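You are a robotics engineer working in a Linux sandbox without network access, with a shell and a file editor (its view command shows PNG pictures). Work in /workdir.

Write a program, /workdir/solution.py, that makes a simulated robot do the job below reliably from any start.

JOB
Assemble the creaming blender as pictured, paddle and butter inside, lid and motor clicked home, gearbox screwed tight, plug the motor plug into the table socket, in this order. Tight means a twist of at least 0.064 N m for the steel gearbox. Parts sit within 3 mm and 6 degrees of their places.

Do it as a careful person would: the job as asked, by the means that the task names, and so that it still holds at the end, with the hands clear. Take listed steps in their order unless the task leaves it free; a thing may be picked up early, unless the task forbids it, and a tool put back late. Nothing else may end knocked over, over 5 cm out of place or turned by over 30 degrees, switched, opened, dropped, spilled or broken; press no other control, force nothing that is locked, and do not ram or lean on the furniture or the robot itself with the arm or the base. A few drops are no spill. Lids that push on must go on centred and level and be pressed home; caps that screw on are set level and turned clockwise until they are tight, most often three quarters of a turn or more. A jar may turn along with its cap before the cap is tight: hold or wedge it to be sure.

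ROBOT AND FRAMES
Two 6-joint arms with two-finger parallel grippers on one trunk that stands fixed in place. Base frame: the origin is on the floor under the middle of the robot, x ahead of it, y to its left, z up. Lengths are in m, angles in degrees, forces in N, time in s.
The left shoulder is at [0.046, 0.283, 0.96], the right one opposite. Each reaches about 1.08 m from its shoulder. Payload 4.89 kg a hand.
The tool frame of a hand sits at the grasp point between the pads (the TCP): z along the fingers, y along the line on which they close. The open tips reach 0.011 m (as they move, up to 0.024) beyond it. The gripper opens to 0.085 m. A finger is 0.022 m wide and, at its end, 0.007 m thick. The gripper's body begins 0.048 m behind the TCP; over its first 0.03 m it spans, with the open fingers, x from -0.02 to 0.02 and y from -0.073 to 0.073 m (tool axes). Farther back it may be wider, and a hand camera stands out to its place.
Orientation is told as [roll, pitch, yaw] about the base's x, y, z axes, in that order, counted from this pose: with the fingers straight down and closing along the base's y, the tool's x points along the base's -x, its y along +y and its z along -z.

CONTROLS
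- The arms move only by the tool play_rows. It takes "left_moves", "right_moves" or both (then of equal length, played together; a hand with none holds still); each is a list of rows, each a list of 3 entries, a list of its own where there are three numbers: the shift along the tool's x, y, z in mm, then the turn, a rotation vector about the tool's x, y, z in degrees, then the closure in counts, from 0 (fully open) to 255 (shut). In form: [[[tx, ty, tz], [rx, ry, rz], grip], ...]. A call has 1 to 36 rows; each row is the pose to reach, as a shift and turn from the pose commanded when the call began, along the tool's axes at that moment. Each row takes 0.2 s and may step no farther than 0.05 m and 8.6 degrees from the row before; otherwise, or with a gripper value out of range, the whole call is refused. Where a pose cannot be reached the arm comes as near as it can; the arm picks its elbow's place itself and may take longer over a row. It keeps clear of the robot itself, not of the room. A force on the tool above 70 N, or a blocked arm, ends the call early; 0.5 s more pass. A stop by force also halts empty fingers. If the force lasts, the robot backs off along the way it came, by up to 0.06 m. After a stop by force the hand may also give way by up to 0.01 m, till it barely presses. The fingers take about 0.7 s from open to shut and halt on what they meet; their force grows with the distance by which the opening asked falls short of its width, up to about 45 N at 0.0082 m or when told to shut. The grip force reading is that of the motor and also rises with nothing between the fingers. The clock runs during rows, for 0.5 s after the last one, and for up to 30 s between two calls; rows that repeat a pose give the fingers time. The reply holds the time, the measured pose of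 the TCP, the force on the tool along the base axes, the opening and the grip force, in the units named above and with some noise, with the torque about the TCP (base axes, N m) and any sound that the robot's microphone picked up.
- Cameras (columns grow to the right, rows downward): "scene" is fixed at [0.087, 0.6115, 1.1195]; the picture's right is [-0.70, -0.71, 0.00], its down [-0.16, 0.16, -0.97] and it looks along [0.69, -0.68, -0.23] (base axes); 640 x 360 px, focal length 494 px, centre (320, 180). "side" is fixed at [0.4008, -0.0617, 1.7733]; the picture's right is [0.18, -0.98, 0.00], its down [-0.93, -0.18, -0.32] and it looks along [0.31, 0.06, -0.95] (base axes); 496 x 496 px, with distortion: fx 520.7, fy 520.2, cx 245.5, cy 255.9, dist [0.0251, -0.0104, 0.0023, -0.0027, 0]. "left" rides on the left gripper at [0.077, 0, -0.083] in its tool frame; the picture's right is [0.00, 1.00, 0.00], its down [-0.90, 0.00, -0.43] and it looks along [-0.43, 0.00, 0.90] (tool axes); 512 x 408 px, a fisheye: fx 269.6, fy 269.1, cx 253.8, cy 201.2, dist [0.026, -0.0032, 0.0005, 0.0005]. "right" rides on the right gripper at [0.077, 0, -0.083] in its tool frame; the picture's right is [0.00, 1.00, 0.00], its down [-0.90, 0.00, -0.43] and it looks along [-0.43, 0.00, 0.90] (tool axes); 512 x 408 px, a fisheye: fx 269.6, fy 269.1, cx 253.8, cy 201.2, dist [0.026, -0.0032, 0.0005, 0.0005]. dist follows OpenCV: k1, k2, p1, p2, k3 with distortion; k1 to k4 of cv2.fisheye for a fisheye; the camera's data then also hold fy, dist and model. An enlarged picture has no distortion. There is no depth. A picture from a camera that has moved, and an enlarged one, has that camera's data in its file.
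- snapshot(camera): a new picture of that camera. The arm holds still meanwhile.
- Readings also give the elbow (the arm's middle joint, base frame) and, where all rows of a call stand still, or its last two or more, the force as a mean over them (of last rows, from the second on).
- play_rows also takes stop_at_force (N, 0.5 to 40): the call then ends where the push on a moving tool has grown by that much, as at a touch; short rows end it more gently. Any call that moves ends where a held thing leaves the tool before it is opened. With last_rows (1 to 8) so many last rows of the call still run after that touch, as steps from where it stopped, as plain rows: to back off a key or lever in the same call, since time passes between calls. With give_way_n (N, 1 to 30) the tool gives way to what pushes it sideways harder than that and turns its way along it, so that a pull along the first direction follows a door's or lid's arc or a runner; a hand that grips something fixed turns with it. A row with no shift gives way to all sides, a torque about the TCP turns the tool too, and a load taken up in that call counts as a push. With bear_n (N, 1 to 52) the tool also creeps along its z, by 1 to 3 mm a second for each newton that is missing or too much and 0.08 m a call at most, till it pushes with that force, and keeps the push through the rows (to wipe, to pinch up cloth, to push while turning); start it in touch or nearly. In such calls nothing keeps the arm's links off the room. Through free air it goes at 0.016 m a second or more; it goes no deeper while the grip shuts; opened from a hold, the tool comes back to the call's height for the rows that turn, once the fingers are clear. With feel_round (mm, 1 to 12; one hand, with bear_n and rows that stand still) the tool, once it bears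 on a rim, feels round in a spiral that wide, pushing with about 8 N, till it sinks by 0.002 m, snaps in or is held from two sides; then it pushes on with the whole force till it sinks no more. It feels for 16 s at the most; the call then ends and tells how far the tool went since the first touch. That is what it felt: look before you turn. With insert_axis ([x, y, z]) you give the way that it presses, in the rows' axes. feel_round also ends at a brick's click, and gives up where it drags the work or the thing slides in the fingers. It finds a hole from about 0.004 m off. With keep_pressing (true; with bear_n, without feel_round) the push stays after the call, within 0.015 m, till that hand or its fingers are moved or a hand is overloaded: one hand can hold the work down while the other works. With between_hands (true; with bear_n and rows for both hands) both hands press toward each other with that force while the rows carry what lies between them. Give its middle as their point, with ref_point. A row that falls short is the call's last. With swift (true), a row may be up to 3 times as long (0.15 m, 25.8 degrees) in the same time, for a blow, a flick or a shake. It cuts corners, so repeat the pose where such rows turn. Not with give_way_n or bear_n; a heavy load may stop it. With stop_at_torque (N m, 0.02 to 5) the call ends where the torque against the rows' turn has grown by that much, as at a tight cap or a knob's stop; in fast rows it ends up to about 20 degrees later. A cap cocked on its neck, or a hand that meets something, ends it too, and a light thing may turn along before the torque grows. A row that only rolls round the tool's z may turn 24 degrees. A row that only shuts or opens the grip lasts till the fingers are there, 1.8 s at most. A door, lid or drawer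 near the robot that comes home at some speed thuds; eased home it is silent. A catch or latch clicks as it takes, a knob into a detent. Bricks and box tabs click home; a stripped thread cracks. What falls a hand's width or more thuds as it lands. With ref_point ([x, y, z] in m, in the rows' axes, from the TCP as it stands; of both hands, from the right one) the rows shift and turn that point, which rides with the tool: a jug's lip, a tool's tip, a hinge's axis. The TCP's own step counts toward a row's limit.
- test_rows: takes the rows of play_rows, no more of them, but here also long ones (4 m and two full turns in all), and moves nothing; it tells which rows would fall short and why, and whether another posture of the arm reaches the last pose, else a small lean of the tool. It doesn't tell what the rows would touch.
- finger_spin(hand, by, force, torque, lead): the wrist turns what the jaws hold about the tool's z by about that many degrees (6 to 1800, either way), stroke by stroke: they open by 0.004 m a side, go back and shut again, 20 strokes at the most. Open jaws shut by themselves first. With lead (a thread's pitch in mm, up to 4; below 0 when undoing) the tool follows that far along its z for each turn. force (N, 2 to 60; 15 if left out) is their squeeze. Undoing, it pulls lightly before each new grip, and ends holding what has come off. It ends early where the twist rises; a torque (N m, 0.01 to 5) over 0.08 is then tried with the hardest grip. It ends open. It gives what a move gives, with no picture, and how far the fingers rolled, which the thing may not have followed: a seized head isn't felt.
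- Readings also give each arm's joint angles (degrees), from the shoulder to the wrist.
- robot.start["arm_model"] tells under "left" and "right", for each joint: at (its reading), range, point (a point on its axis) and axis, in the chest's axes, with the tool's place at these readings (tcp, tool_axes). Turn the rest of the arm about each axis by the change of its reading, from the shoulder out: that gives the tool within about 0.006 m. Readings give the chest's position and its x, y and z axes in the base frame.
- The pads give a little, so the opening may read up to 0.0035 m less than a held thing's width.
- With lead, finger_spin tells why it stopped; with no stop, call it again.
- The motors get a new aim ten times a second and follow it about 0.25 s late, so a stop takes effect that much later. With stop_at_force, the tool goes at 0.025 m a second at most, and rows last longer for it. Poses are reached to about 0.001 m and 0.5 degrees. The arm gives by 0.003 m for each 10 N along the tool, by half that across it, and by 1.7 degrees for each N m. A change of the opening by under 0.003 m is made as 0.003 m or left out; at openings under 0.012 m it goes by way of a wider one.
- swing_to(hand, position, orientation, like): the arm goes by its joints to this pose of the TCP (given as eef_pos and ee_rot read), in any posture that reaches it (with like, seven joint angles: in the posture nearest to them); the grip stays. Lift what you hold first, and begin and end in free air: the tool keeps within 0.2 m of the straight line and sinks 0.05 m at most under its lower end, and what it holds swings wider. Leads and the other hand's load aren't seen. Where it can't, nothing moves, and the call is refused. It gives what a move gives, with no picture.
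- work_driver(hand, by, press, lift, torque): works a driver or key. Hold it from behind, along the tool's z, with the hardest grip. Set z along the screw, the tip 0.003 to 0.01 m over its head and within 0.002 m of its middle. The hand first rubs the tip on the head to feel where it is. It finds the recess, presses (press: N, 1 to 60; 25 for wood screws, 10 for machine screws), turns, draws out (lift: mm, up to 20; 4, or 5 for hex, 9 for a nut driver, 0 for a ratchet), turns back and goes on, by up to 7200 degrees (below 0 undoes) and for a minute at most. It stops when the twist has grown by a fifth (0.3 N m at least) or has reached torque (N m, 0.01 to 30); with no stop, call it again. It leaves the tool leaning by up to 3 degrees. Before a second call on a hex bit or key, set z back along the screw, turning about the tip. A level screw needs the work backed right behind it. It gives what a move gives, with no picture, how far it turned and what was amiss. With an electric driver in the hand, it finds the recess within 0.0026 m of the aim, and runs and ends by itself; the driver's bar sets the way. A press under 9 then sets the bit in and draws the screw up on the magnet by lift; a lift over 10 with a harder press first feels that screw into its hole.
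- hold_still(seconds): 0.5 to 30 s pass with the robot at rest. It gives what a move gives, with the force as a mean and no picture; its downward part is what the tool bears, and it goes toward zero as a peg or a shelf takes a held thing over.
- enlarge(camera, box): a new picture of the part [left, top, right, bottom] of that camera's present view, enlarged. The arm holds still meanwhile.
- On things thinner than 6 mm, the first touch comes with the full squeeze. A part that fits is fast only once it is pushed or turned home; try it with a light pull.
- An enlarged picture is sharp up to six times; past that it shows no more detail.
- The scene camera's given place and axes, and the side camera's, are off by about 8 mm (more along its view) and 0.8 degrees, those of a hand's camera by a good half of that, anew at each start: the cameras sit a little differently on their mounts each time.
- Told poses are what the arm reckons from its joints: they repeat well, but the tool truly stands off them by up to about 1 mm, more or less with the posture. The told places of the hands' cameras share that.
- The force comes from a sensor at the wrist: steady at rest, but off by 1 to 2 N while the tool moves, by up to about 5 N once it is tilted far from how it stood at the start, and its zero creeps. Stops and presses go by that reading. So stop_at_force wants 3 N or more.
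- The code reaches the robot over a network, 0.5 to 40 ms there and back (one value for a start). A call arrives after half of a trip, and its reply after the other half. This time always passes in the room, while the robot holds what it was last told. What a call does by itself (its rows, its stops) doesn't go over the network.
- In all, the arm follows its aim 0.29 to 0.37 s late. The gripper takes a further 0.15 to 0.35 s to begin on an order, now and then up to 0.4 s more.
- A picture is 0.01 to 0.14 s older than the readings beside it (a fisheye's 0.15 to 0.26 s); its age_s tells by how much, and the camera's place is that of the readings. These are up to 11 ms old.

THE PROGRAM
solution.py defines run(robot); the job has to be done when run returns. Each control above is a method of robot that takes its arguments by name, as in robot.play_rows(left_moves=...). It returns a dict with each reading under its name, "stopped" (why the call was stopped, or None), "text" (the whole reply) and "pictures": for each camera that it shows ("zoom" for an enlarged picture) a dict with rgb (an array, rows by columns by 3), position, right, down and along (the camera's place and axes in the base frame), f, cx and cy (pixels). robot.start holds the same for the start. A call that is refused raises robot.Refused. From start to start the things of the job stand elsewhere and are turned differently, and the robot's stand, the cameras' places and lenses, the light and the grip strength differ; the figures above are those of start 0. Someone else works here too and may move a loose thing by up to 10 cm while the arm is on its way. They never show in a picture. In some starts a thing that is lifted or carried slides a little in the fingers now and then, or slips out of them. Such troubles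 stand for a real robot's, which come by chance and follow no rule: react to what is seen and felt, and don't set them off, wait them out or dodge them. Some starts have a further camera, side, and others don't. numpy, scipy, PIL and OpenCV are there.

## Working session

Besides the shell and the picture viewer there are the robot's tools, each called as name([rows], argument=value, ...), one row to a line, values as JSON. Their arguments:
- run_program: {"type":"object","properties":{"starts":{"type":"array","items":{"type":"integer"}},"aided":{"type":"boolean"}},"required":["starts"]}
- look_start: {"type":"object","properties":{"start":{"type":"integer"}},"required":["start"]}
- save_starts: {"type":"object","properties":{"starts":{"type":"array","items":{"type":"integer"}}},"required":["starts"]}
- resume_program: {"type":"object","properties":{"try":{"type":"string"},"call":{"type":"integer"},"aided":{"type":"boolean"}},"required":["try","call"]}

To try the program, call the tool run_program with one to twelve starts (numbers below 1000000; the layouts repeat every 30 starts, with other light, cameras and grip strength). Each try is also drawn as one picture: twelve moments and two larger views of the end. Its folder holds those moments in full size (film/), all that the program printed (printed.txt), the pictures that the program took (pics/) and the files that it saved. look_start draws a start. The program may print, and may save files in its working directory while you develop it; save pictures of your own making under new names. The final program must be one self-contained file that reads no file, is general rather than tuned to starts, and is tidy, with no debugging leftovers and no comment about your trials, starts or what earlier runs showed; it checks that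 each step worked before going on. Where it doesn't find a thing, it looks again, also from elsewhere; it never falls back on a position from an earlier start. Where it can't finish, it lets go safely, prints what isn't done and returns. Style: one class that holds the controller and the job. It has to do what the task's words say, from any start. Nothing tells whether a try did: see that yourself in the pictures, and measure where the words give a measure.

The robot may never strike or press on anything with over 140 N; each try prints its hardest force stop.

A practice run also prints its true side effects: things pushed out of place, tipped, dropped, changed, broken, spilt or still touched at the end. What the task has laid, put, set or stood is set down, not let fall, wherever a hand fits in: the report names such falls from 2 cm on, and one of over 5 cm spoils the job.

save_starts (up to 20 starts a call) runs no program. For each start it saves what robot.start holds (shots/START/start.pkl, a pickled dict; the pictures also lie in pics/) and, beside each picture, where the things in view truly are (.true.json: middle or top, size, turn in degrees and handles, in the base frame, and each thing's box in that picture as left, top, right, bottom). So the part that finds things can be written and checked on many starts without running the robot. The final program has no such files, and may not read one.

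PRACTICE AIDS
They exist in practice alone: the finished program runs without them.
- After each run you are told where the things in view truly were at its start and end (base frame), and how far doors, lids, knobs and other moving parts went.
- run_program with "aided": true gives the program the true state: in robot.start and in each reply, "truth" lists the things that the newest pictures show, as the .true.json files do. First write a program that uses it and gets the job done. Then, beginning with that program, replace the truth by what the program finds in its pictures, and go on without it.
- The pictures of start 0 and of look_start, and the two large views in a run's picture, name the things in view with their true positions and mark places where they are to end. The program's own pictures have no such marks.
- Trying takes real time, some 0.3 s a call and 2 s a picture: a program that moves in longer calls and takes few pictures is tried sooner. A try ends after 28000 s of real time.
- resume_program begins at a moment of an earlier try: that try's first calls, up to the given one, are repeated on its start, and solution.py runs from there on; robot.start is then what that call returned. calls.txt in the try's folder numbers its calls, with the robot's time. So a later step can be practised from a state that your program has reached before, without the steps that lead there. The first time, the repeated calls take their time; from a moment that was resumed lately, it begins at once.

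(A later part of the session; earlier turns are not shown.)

View /workdir/runs/064_start2031/film.png

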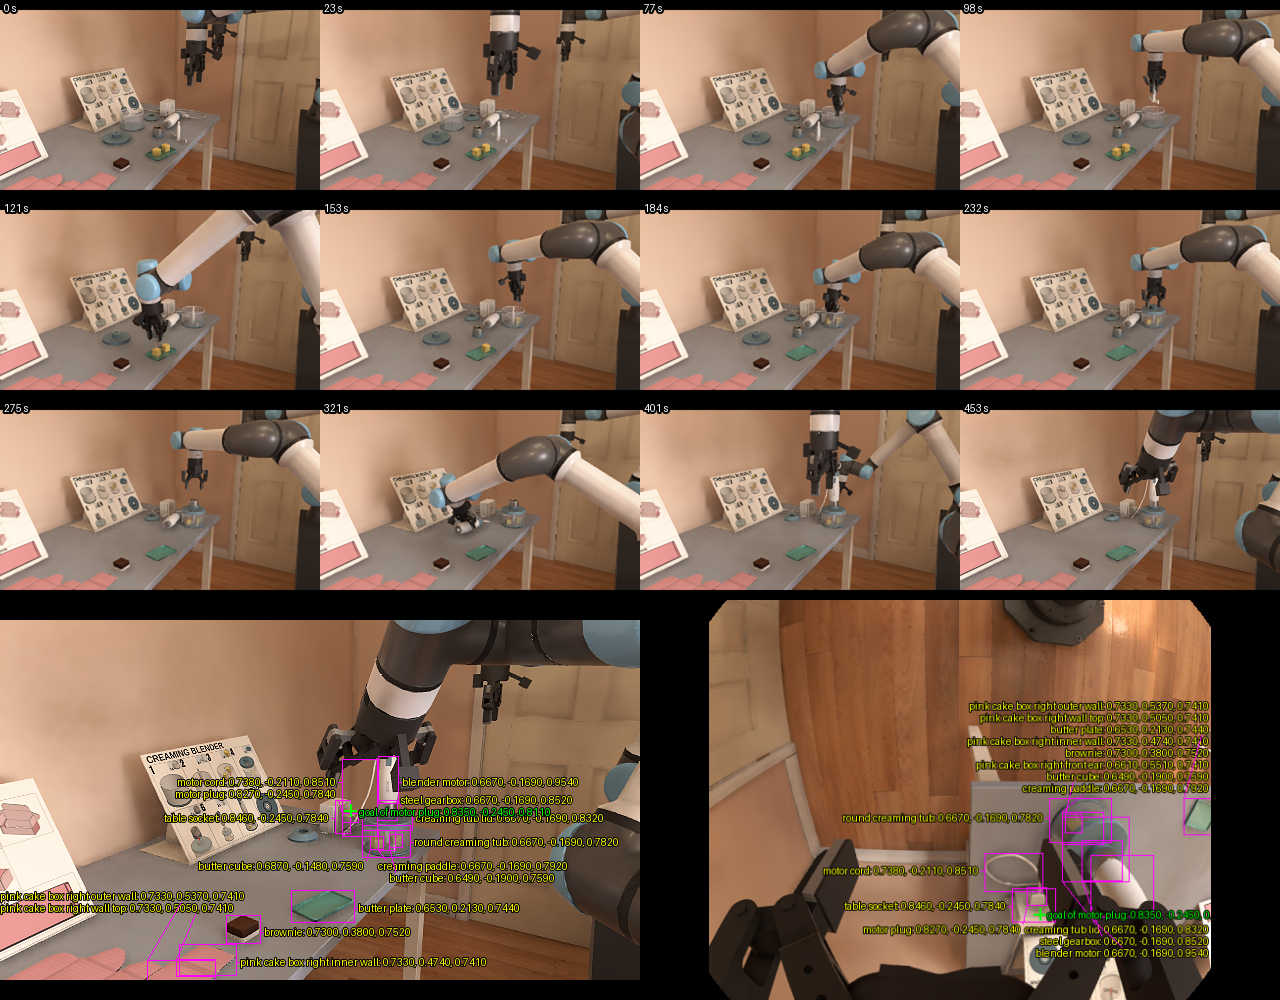

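View /workdir/runs/064_start2027/film.png

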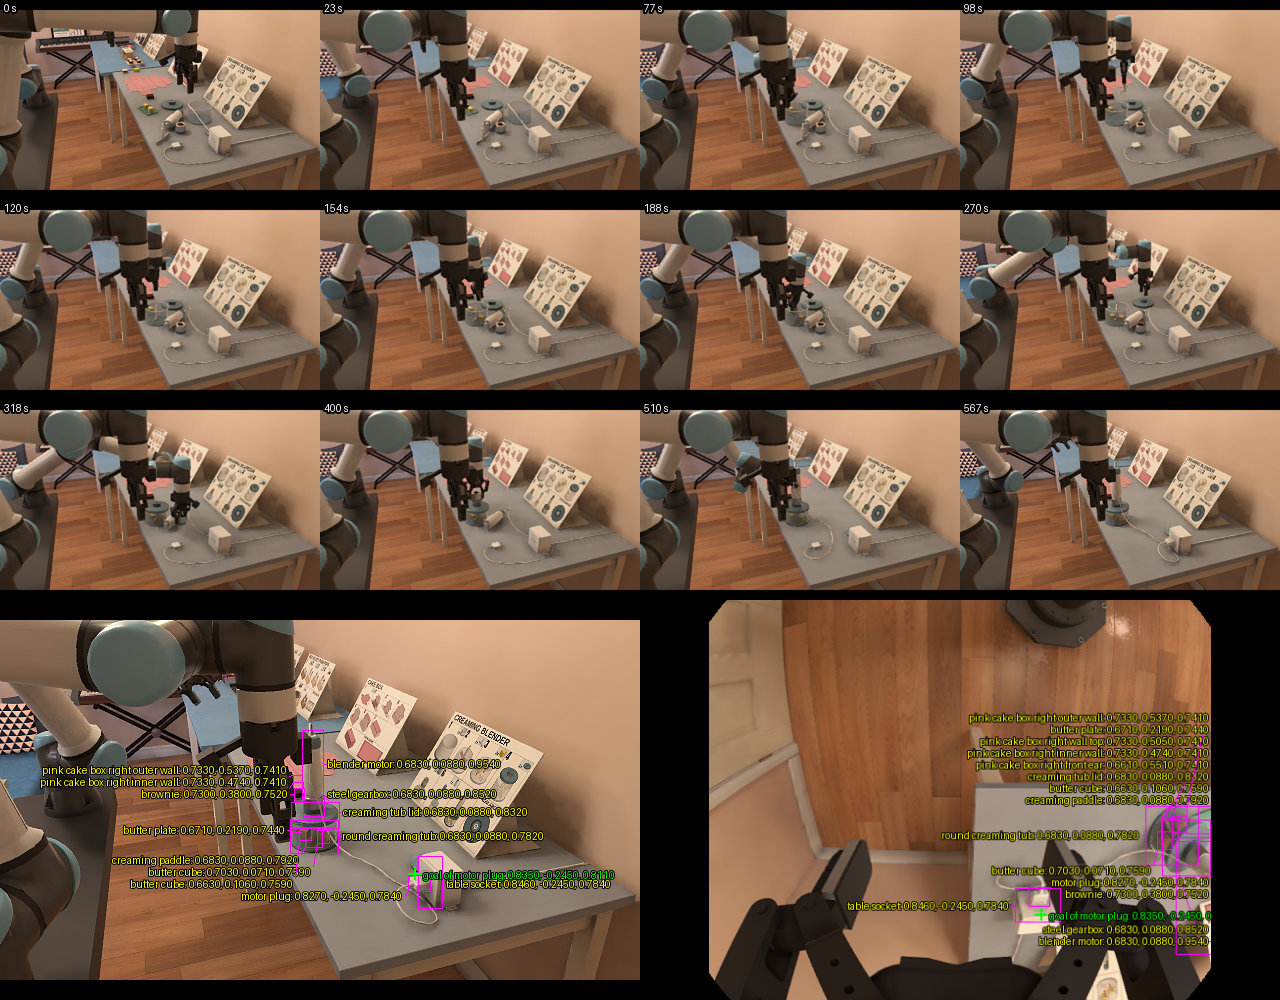

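run_program(starts=[2034,2035,2036,2037,2038,2039,2040,2041,2042], aided=false)

```text
start 2034: the program ran to its end; ended at 359 s after 172 calls; force stops 0; side effects: none; picture: runs/065_start2034/film.png
truly, at the start (base frame, m): round creaming tub middle [0.801, 0.056, 0.782], turned 54.0 degrees; creaming paddle middle [0.963, 0.212, 0.786], turned 65.0 degrees; butter cube middle [0.897, 0.312, 0.757], turned -108.0 degrees; butter cube middle [0.876, 0.262, 0.757], turned -117.0 degrees; creaming tub lid middle [1.004, 0.084, 0.757], turned 139.0 degrees; steel gearbox middle [0.687, -0.019, 0.763], turned -114.0 degrees; blender motor middle [0.883, -0.115, 0.766], turned 96.0 degrees; motor plug middle [0.579, 0.014, 0.749], turned -134.0 degrees; table socket middle [0.637, -0.135, 0.784], turned -135.0 degrees; motor cord middle [0.691, -0.122, 0.752]; motor holder middle [0.764, -0.099, 0.75], turned -135.0 degrees
truly, at the end (base frame, m): round creaming tub middle [0.798, 0.056, 0.782], turned 50.0 degrees; creaming paddle middle [0.799, 0.056, 0.792], turned 46.0 degrees; butter cube middle [0.78, 0.076, 0.759], turned 45.0 degrees; butter cube middle [0.818, 0.037, 0.759], turned 135.0 degrees; creaming tub lid middle [0.798, 0.056, 0.832], turned 135.0 degrees; steel gearbox middle [0.798, 0.056, 0.852], turned 74.0 degrees; blender motor middle [0.798, 0.056, 0.954], turned 174.0 degrees; motor plug middle [0.624, -0.122, 0.784], turned -135.0 degrees; table socket middle [0.637, -0.135, 0.784], turned -135.0 degrees
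truly, parts that move: pink cake box right inner wall turns from 90 (shut) to 0 (open) degrees: 0 at the start, 0 to 0 on the way, 0 at the end; pink cake box right wall top turns from 90 (shut) to 0 (open) degrees: -0 at the start, -0 to -0 on the way, -0 at the end; pink cake box right outer wall turns from 90 (shut) to 0 (open) degrees: -0 at the start, -0 to -0 on the way, -0 at the end; pink cake box right back ear turns from 90 (shut) to 0 (open) degrees: 0 at the start, 0 to 0 on the way, 0 at the end; pink cake box right lid wing turns from 90 (shut) to 0 (open) degrees: 0 at the start, 0 to 0 on the way, 0 at the end; pink cake box right front ear turns from 90 (shut) to 0 (open) degrees: -0 at the start, -0 to -0 on the way, -0 at the end
The blender is assembled and plugged in.

start 2035: the program ran to its end; ended at 377 s after 191 calls; force stops 0; side effects: none; picture: runs/065_start2035/film.png
truly, at the start (base frame, m): round creaming tub middle [0.953, 0.117, 0.782], turned -74.0 degrees; creaming paddle middle [0.75, 0.259, 0.786], turned -56.0 degrees; butter cube middle [0.635, 0.319, 0.757], turned -83.0 degrees; butter cube middle [0.637, 0.265, 0.757], turned -92.0 degrees; creaming tub lid middle [0.934, 0.315, 0.757], turned -117.0 degrees; steel gearbox middle [0.802, 0.09, 0.763], turned -3.0 degrees; blender motor middle [0.703, 0.11, 0.766], turned 24.0 degrees; motor plug middle [0.666, -0.048, 0.749], turned -98.0 degrees; table socket middle [0.846, -0.145, 0.784], turned -90.0 degrees; butter plate middle [0.636, 0.292, 0.744], turned -88.0 degrees; brownie middle [0.73, 0.48, 0.752], turned -96.0 degrees; motor cord middle [0.773, -0.042, 0.746]
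truly, at the end (base frame, m): round creaming tub middle [0.89, 0.149, 0.782], turned -88.0 degrees; creaming paddle middle [0.89, 0.149, 0.792], turned -63.0 degrees; butter cube middle [0.866, 0.136, 0.759], turned 116.0 degrees; butter cube middle [0.914, 0.162, 0.759], turned -154.0 degrees; creaming tub lid middle [0.89, 0.149, 0.832], turned -132.0 degrees; steel gearbox middle [0.89, 0.149, 0.852], turned 163.0 degrees; blender motor middle [0.89, 0.149, 0.954], turned -180.0 degrees; motor plug middle [0.827, -0.145, 0.784], turned -90.0 degrees; table socket middle [0.846, -0.145, 0.784], turned -90.0 degrees; butter plate middle [0.636, 0.292, 0.744], turned -88.0 degrees; brownie middle [0.73, 0.48, 0.752], turned -96.0 degrees
truly, parts that move: pink cake box right inner wall turns from 90 (shut) to 0 (open) degrees: 0 at the start, 0 to 0 on the way, 0 at the end; pink cake box right wall top turns from 90 (shut) to 0 (open) degrees: -0 at the start, -0 to -0 on the way, -0 at the end; pink cake box right outer wall turns from 90 (shut) to 0 (open) degrees: -0 at the start, -0 to -0 on the way, -0 at the end; pink cake box right front ear turns from 90 (shut) to 0 (open) degrees: -0 at the start, -0 to -0 on the way, -0 at the end; pink cake box right back ear turns from 90 (shut) to 0 (open) degrees: 0 at the start, 0 to 0 on the way, 0 at the end; pink cake box right lid wing turns from 90 (shut) to 0 (open) degrees: 0 at the start, 0 to 0 on the way, 0 at the end
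The blender is assembled and plugged in.

start 2036: the program ran to its end; ended at 373 s after 181 calls; force stops 0; side effects: none; picture: runs/065_start2036/film.png
truly, at the start (base frame, m): round creaming tub middle [0.7, -0.03, 0.782], turned 15.0 degrees; creaming paddle middle [0.75, 0.122, 0.786], turned 60.0 degrees; butter cube middle [0.643, 0.187, 0.757], turned -73.0 degrees; butter cube middle [0.654, 0.134, 0.757], turned -82.0 degrees; creaming tub lid middle [0.897, 0.284, 0.757], turned -59.0 degrees; steel gearbox middle [0.826, -0.005, 0.763], turned -87.0 degrees; blender motor middle [0.945, 0.006, 0.765], turned -138.0 degrees; motor plug middle [0.697, -0.18, 0.749], turned -90.0 degrees; table socket middle [0.846, -0.245, 0.784], turned -90.0 degrees; brownie middle [0.73, 0.38, 0.752], turned -96.0 degrees; butter plate middle [0.648, 0.16, 0.744], turned -78.0 degrees; pink cake box right inner wall middle [0.733, 0.474, 0.741], turned to 0.0 degrees (shut 90.0, open 0.0); pink cake box right wall top middle [0.733, 0.505, 0.741], turned to -0.0 degrees (shut 90.0, open 0.0); pink cake box right outer wall middle [0.733, 0.537, 0.741], turned to -0.0 degrees (shut 90.0, open 0.0); pink cake box right front ear middle [0.661, 0.551, 0.741], turned to -0.0 degrees (shut 90.0, open 0.0); pink cake box right back ear middle [0.804, 0.551, 0.741], turned to 0.0 degrees (shut 90.0, open 0.0)
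truly, at the end (base frame, m): round creaming tub middle [0.696, -0.03, 0.782], turned 14.0 degrees; creaming paddle middle [0.696, -0.031, 0.792], turned 49.0 degrees; butter cube middle [0.675, -0.012, 0.759], turned 138.0 degrees; butter cube middle [0.717, -0.049, 0.759], turned 139.0 degrees; creaming tub lid middle [0.696, -0.03, 0.832], turned -92.0 degrees; steel gearbox middle [0.696, -0.03, 0.852], turned 110.0 degrees; blender motor middle [0.696, -0.03, 0.954], turned 138.0 degrees; motor plug middle [0.827, -0.245, 0.784], turned -90.0 degrees; table socket middle [0.846, -0.245, 0.784], turned -90.0 degrees; pink cake box right front ear middle [0.661, 0.551, 0.741], turned to -0.0 degrees (shut 90.0, open 0.0); brownie middle [0.73, 0.38, 0.752], turned -96.0 degrees; pink cake box right inner wall middle [0.733, 0.474, 0.741], turned to 0.0 degrees (shut 90.0, open 0.0); pink cake box right wall top middle [0.733, 0.505, 0.741], turned to -0.0 degrees (shut 90.0, open 0.0); pink cake box right outer wall middle [0.733, 0.537, 0.741], turned to -0.0 degrees (shut 90.0, open 0.0)
truly, parts that move: pink cake box right inner wall turns from 90 (shut) to 0 (open) degrees: 0 at the start, 0 to 0 on the way, 0 at the end; pink cake box right wall top turns from 90 (shut) to 0 (open) degrees: -0 at the start, -0 to -0 on the way, -0 at the end; pink cake box right outer wall turns from 90 (shut) to 0 (open) degrees: -0 at the start, -0 to -0 on the way, -0 at the end; pink cake box right front ear turns from 90 (shut) to 0 (open) degrees: -0 at the start, -0 to -0 on the way, -0 at the end; pink cake box right back ear turns from 90 (shut) to 0 (open) degrees: 0 at the start, 0 to 0 on the way, 0 at the end; pink cake box right lid wing turns from 90 (shut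) to 0 (open) degrees: 0 at the start, 0 to 0 on the way, 0 at the end
The blender is assembled and plugged in.

start 2037: the program ran to its end; ended at 388 s after 189 calls; force stops 0; side effects: none; picture: runs/065_start2037/film.png
truly, at the start (base frame, m): round creaming tub middle [0.916, 0.058, 0.782], turned -26.0 degrees; creaming paddle middle [0.78, 0.106, 0.786], turned -71.0 degrees; butter cube middle [0.659, 0.17, 0.757], turned -80.0 degrees; butter cube middle [0.663, 0.117, 0.757], turned -89.0 degrees; creaming tub lid middle [0.947, 0.276, 0.757], turned -133.0 degrees; steel gearbox middle [0.73, 0.006, 0.763], turned -16.0 degrees; blender motor middle [0.715, -0.145, 0.765], turned 39.0 degrees; motor plug middle [0.683, -0.233, 0.749], turned -123.0 degrees; table socket middle [0.846, -0.245, 0.784], turned -90.0 degrees; motor cord middle [0.759, -0.206, 0.746]; butter plate middle [0.661, 0.143, 0.744], turned -85.0 degrees; brownie middle [0.73, 0.38, 0.752], turned -96.0 degrees
truly, at the end (base frame, m): round creaming tub middle [0.89, 0.117, 0.782], turned -39.0 degrees; creaming paddle middle [0.89, 0.117, 0.792], turned -43.0 degrees; butter cube middle [0.873, 0.098, 0.759], turned -132.0 degrees; butter cube middle [0.909, 0.137, 0.759], turned 47.0 degrees; creaming tub lid middle [0.89, 0.117, 0.832], turned -148.0 degrees; steel gearbox middle [0.89, 0.117, 0.852], turned -169.0 degrees; blender motor middle [0.89, 0.117, 0.954], turned 171.0 degrees; motor plug middle [0.827, -0.245, 0.784], turned -90.0 degrees; table socket middle [0.846, -0.245, 0.784], turned -90.0 degrees; pink cake box right front ear middle [0.661, 0.551, 0.741], turned to -0.0 degrees (shut 90.0, open 0.0); brownie middle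 [0.73, 0.38, 0.752], turned -96.0 degrees; pink cake box right inner wall middle [0.733, 0.474, 0.741], turned to 0.0 degrees (shut 90.0, open 0.0); pink cake box right wall top middle [0.733, 0.505, 0.741], turned to -0.0 degrees (shut 90.0, open 0.0); pink cake box right outer wall middle [0.733, 0.537, 0.741], turned to -0.0 degrees (shut 90.0, open 0.0)
truly, parts that move: pink cake box right inner wall turns from 90 (shut) to 0 (open) degrees: 0 at the start, 0 to 0 on the way, 0 at the end; pink cake box right wall top turns from 90 (shut) to 0 (open) degrees: -0 at the start, -0 to -0 on the way, -0 at the end; pink cake box right outer wall turns from 90 (shut) to 0 (open) degrees: -0 at the start, -0 to -0 on the way, -0 at the end; pink cake box right front ear turns from 90 (shut) to 0 (open) degrees: -0 at the start, -0 to -0 on the way, -0 at the end; pink cake box right back ear turns from 90 (shut) to 0 (open) degrees: 0 at the start, 0 to 0 on the way, 0 at the end; pink cake box right lid wing turns from 90 (shut) to 0 (open) degrees: 0 at the start, 0 to 0 on the way, 0 at the end
The blender is assembled and plugged in.

start 2038: the program ran to its end; ended at 394 s after 199 calls; force stops 0; side effects: none; picture: runs/065_start2038/film.png
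truly, at the start (base frame, m): round creaming tub middle [0.763, 0.0, 0.782], turned 69.0 degrees; creaming paddle middle [0.939, -0.032, 0.786], turned 128.0 degrees; butter cube middle [0.694, 0.224, 0.757], turned -78.0 degrees; butter cube middle [0.701, 0.171, 0.757], turned -87.0 degrees; creaming tub lid middle [0.925, 0.232, 0.757], turned 53.0 degrees; steel gearbox middle [0.624, -0.022, 0.763], turned -136.0 degrees; blender motor middle [0.93, -0.154, 0.838], turned -79.0 degrees; motor plug middle [0.731, -0.244, 0.749], turned -79.0 degrees; table socket middle [0.846, -0.245, 0.784], turned -90.0 degrees; butter plate middle [0.698, 0.198, 0.744], turned -83.0 degrees; brownie middle [0.73, 0.38, 0.752], turned -96.0 degrees
truly, at the end (base frame, m): round creaming tub middle [0.762, 0.0, 0.782], turned 66.0 degrees; creaming paddle middle [0.761, 0.0, 0.792], turned 126.0 degrees; butter cube middle [0.739, -0.016, 0.759], turned -143.0 degrees; butter cube middle [0.783, 0.017, 0.759], turned -54.0 degrees; creaming tub lid middle [0.762, 0.0, 0.832], turned 29.0 degrees; steel gearbox middle [0.762, 0.0, 0.852], turned 34.0 degrees; blender motor middle [0.762, 0.0, 0.954], turned -48.0 degrees; motor plug middle [0.827, -0.245, 0.784], turned -90.0 degrees; table socket middle [0.846, -0.245, 0.784], turned -90.0 degrees; pink cake box right front ear middle [0.661, 0.551, 0.741], turned to -0.0 degrees (shut 90.0, open 0.0); brownie middle [0.73, 0.38, 0.752], turned -96.0 degrees; pink cake box right inner wall middle [0.733, 0.474, 0.741], turned to 0.0 degrees (shut 90.0, open 0.0); pink cake box right wall top middle [0.733, 0.505, 0.741], turned to -0.0 degrees (shut 90.0, open 0.0); pink cake box right outer wall middle [0.733, 0.537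, 0.741], turned to -0.0 degrees (shut 90.0, open 0.0)
truly, parts that move: pink cake box right inner wall turns from 90 (shut) to 0 (open) degrees: 0 at the start, 0 to 0 on the way, 0 at the end; pink cake box right wall top turns from 90 (shut) to 0 (open) degrees: -0 at the start, -0 to -0 on the way, -0 at the end; pink cake box right outer wall turns from 90 (shut) to 0 (open) degrees: -0 at the start, -0 to -0 on the way, -0 at the end; pink cake box right front ear turns from 90 (shut) to 0 (open) degrees: -0 at the start, -0 to -0 on the way, -0 at the end; pink cake box right back ear turns from 90 (shut) to 0 (open) degrees: 0 at the start, 0 to 0 on the way, 0 at the end; pink cake box right lid wing turns from 90 (shut) to 0 (open) degrees: 0 at the start, 0 to 0 on the way, 0 at the end
The blender is assembled and plugged in.

start 2039: the program ran to its end; ended at 367 s after 181 calls; force stops 0; side effects: none; picture: runs/065_start2039/film.png
truly, at the start (base frame, m): round creaming tub middle [0.825, 0.067, 0.782], turned -90.0 degrees; creaming paddle middle [0.992, 0.0, 0.786], turned 180.0 degrees; butter cube middle [0.715, 0.267, 0.757], turned -85.0 degrees; butter cube middle [0.715, 0.213, 0.757], turned -94.0 degrees; creaming tub lid middle [0.909, 0.335, 0.757], turned 84.0 degrees; steel gearbox middle [1.002, 0.063, 0.763], turned -45.0 degrees; blender motor middle [0.681, 0.057, 0.766], turned 57.0 degrees; motor plug middle [0.747, -0.13, 0.749], turned -90.0 degrees; table socket middle [0.896, -0.195, 0.784], turned -90.0 degrees; butter plate middle [0.715, 0.24, 0.744], turned -90.0 degrees; motor cord middle [0.8, -0.091, 0.747]; brownie middle [0.78, 0.43, 0.752], turned -96.0 degrees; pink cake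 box right inner wall middle [0.783, 0.524, 0.741], turned to 0.0 degrees (shut 90.0, open 0.0); pink cake box right wall top middle [0.783, 0.555, 0.741], turned to -0.0 degrees (shut 90.0, open 0.0)
truly, at the end (base frame, m): round creaming tub middle [0.823, 0.069, 0.782], turned -98.0 degrees; creaming paddle middle [0.823, 0.069, 0.792], turned -178.0 degrees; butter cube middle [0.823, 0.043, 0.759], turned -88.0 degrees; butter cube middle [0.822, 0.097, 0.759], turned 3.0 degrees; creaming tub lid middle [0.823, 0.069, 0.832], turned 55.0 degrees; steel gearbox middle [0.823, 0.069, 0.852], turned 137.0 degrees; blender motor middle [0.823, 0.069, 0.954], turned 178.0 degrees; motor plug middle [0.877, -0.195, 0.784], turned -90.0 degrees; table socket middle [0.896, -0.195, 0.784], turned -90.0 degrees
truly, parts that move: pink cake box right inner wall turns from 90 (shut) to 0 (open) degrees: 0 at the start, 0 to 0 on the way, 0 at the end; pink cake box right wall top turns from 90 (shut) to 0 (open) degrees: -0 at the start, -0 to -0 on the way, -0 at the end; pink cake box right outer wall turns from 90 (shut) to 0 (open) degrees: -0 at the start, -0 to -0 on the way, -0 at the end; pink cake box right front ear turns from 90 (shut) to 0 (open) degrees: -0 at the start, -0 to -0 on the way, -0 at the end; pink cake box right back ear turns from 90 (shut) to 0 (open) degrees: 0 at the start, 0 to 0 on the way, 0 at the end; pink cake box right lid wing turns from 90 (shut) to 0 (open) degrees: 0 at the start, 0 to 0 on the way, 0 at the end
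The blender is assembled and plugged in.

start 2040: the program ran to its end; ended at 421 s after 202 calls; force stops 0; side effects: none; picture: runs/065_start2040/film.png
truly, at the start (base frame, m): round creaming tub middle [0.766, 0.04, 0.782], turned -86.0 degrees; creaming paddle middle [0.78, 0.215, 0.786], turned -49.0 degrees; butter cube middle [0.664, 0.228, 0.757], turned -84.0 degrees; butter cube middle [0.665, 0.174, 0.757], turned -93.0 degrees; creaming tub lid middle [0.936, 0.209, 0.757], turned -83.0 degrees; steel gearbox middle [0.907, 0.041, 0.763], turned 100.0 degrees; blender motor middle [0.627, -0.147, 0.765], turned -62.0 degrees; motor plug middle [0.711, -0.225, 0.749], turned -82.0 degrees; table socket middle [0.846, -0.245, 0.784], turned -90.0 degrees; butter plate middle [0.664, 0.201, 0.744], turned -89.0 degrees; motor cord middle [0.742, -0.247, 0.751]; brownie middle [0.73, 0.38, 0.752], turned -96.0 degrees
truly, at the end (base frame, m): round creaming tub middle [0.766, 0.039, 0.782], turned -89.0 degrees; creaming paddle middle [0.766, 0.039, 0.792], turned -65.0 degrees; butter cube middle [0.741, 0.026, 0.759], turned -155.0 degrees; butter cube middle [0.79, 0.05, 0.759], turned -65.0 degrees; creaming tub lid middle [0.766, 0.039, 0.832], turned -98.0 degrees; steel gearbox middle [0.766, 0.039, 0.852], turned 9.0 degrees; blender motor middle [0.766, 0.039, 0.954], turned -161.0 degrees; motor plug middle [0.827, -0.245, 0.784], turned -90.0 degrees; table socket middle [0.846, -0.245, 0.784], turned -90.0 degrees; pink cake box right front ear middle [0.661, 0.551, 0.741], turned to -0.0 degrees (shut 90.0, open 0.0); brownie middle [0.73, 0.38, 0.752], turned -96.0 degrees; pink cake box right inner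 wall middle [0.733, 0.474, 0.741], turned to 0.0 degrees (shut 90.0, open 0.0); pink cake box right wall top middle [0.733, 0.505, 0.741], turned to -0.0 degrees (shut 90.0, open 0.0); pink cake box right outer wall middle [0.733, 0.537, 0.741], turned to -0.0 degrees (shut 90.0, open 0.0); butter plate middle [0.664, 0.201, 0.744], turned -89.0 degrees
truly, parts that move: pink cake box right inner wall turns from 90 (shut) to 0 (open) degrees: 0 at the start, 0 to 0 on the way, 0 at the end; pink cake box right wall top turns from 90 (shut) to 0 (open) degrees: -0 at the start, -0 to -0 on the way, -0 at the end; pink cake box right outer wall turns from 90 (shut) to 0 (open) degrees: -0 at the start, -0 to -0 on the way, -0 at the end; pink cake box right front ear turns from 90 (shut) to 0 (open) degrees: -0 at the start, -0 to -0 on the way, -0 at the end; pink cake box right back ear turns from 90 (shut) to 0 (open) degrees: 0 at the start, 0 to 0 on the way, 0 at the end; pink cake box right lid wing turns from 90 (shut) to 0 (open) degrees: 0 at the start, 0 to 0 on the way, 0 at the end
Could not click the motor in: the motor slipped out of the fingers.
The blender is assembled and plugged in.

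start 2041: the program ran to its end; ended at 346 s after 173 calls; force stops 0; side effects: none; picture: runs/065_start2041/film.png
truly, at the start (base frame, m): round creaming tub middle [0.856, 0.022, 0.782], turned -78.0 degrees; creaming paddle middle [0.699, -0.113, 0.786], turned -169.0 degrees; butter cube middle [0.685, 0.258, 0.757], turned -75.0 degrees; butter cube middle [0.695, 0.205, 0.757], turned -84.0 degrees; creaming tub lid middle [0.911, 0.327, 0.757], turned 91.0 degrees; steel gearbox middle [0.812, 0.209, 0.763], turned -24.0 degrees; blender motor middle [0.684, 0.046, 0.766], turned 25.0 degrees; motor plug middle [0.697, -0.18, 0.749], turned -90.0 degrees; table socket middle [0.846, -0.245, 0.784], turned -90.0 degrees; butter plate middle [0.69, 0.232, 0.744], turned -80.0 degrees; motor cord middle [0.815, -0.224, 0.749]
truly, at the end (base frame, m): round creaming tub middle [0.856, 0.022, 0.782], turned -78.0 degrees; creaming paddle middle [0.856, 0.021, 0.792], turned 160.0 degrees; butter cube middle [0.846, -0.005, 0.759], turned -110.0 degrees; butter cube middle [0.864, 0.047, 0.759], turned -20.0 degrees; creaming tub lid middle [0.856, 0.022, 0.832], turned 70.0 degrees; steel gearbox middle [0.856, 0.022, 0.852], turned 146.0 degrees; blender motor middle [0.856, 0.022, 0.954], turned 146.0 degrees; motor plug middle [0.827, -0.245, 0.784], turned -90.0 degrees; table socket middle [0.846, -0.245, 0.784], turned -90.0 degrees; pink cake box right front ear middle [0.661, 0.551, 0.741], turned to -0.0 degrees (shut 90.0, open 0.0); brownie middle [0.73, 0.38, 0.752], turned -96.0 degrees; pink cake box right inner wall middle [0.733, 0.474, 0.741], turned to 0.0 degrees (shut 90.0, open 0.0); pink cake box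 right wall top middle [0.733, 0.505, 0.741], turned to -0.0 degrees (shut 90.0, open 0.0); pink cake box right outer wall middle [0.733, 0.537, 0.741], turned to -0.0 degrees (shut 90.0, open 0.0); butter plate middle [0.69, 0.232, 0.744], turned -80.0 degrees
truly, parts that move: pink cake box right inner wall turns from 90 (shut) to 0 (open) degrees: 0 at the start, 0 to 0 on the way, 0 at the end; pink cake box right wall top turns from 90 (shut) to 0 (open) degrees: -0 at the start, -0 to -0 on the way, -0 at the end; pink cake box right outer wall turns from 90 (shut) to 0 (open) degrees: -0 at the start, -0 to -0 on the way, -0 at the end; pink cake box right front ear turns from 90 (shut) to 0 (open) degrees: -0 at the start, -0 to -0 on the way, -0 at the end; pink cake box right back ear turns from 90 (shut) to 0 (open) degrees: 0 at the start, 0 to 0 on the way, 0 at the end; pink cake box right lid wing turns from 90 (shut) to 0 (open) degrees: 0 at the start, 0 to 0 on the way, 0 at the end
The blender is assembled and plugged in.

start 2042: the program ran to its end; ended at 351 s after 183 calls; force stops 0; side effects: none; picture: runs/065_start2042/film.png
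truly, at the start (base frame, m): round creaming tub middle [0.743, 0.064, 0.782], turned 134.0 degrees; creaming paddle middle [1.045, 0.181, 0.786], turned 171.0 degrees; butter cube middle [0.86, 0.298, 0.757], turned -121.0 degrees; butter cube middle [0.828, 0.254, 0.757], turned -130.0 degrees; creaming tub lid middle [0.934, 0.011, 0.757], turned -17.0 degrees; steel gearbox middle [0.661, 0.142, 0.763], turned 137.0 degrees; blender motor middle [0.733, 0.25, 0.766], turned 12.0 degrees; motor plug middle [0.578, 0.016, 0.749], turned -135.0 degrees; table socket middle [0.637, -0.135, 0.784], turned -135.0 degrees; motor cord middle [0.597, 0.117, 0.737]; motor holder middle [0.764, -0.099, 0.75], turned -135.0 degrees
truly, at the end (base frame, m): round creaming tub middle [0.744, 0.063, 0.782], turned 132.0 degrees; creaming paddle middle [0.743, 0.063, 0.792], turned 160.0 degrees; butter cube middle [0.734, 0.038, 0.759], turned 160.0 degrees; butter cube middle [0.753, 0.089, 0.759], turned -111.0 degrees; creaming tub lid middle [0.744, 0.063, 0.832], turned -19.0 degrees; steel gearbox middle [0.744, 0.063, 0.852], turned -46.0 degrees; blender motor middle [0.744, 0.063, 0.954], turned -173.0 degrees; motor plug middle [0.624, -0.122, 0.784], turned -135.0 degrees; table socket middle [0.637, -0.135, 0.784], turned -135.0 degrees
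truly, parts that move: pink cake box right inner wall turns from 90 (shut) to 0 (open) degrees: 0 at the start, 0 to 0 on the way, 0 at the end; pink cake box right wall top turns from 90 (shut) to 0 (open) degrees: -0 at the start, -0 to -0 on the way, -0 at the end; pink cake box right lid wing turns from 90 (shut) to 0 (open) degrees: 0 at the start, 0 to 0 on the way, 0 at the end; pink cake box right back ear turns from 90 (shut) to 0 (open) degrees: 0 at the start, 0 to 0 on the way, 0 at the end; pink cake box right outer wall turns from 90 (shut) to 0 (open) degrees: -0 at the start, -0 to -0 on the way, -0 at the end; pink cake box right front ear turns from 90 (shut) to 0 (open) degrees: -0 at the start, -0 to -0 on the way, -0 at the end
The blender is assembled and plugged in.
```

```bash
cd /workdir; cmp solution.py dev/final_d.py && echo same; wc -l solution.py; python -m py_compile solution.py && echo ok; cat dev/sum.sh; ls | head -50
```

```text
same
1654 solution.py
ok
#!/bin/bash
cd /workdir; for d in runs/$1_*; do echo "$d: $(grep -h 'touch' $d/log.txt | grep -v reply | awk '{printf "%s=%s ", substr($4,1,2),$NF}') tight:$(grep -c 'tight route' $d/log.txt) leant:$(grep -c leant $d/log.txt) minq:$(grep -E ' (measure|held) ' $d/log.txt | grep -o ' q [0-9.]*' | awk '$2>0.25{print $2}' | sort -n | head -2 | tr '\n' ' ')"; grep -h '!!!\|DROP\|push ' $d/log.txt | cut -c1-150; done
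__pycache__
cache
dev
pics
runs
shots
solution.py
start0
```

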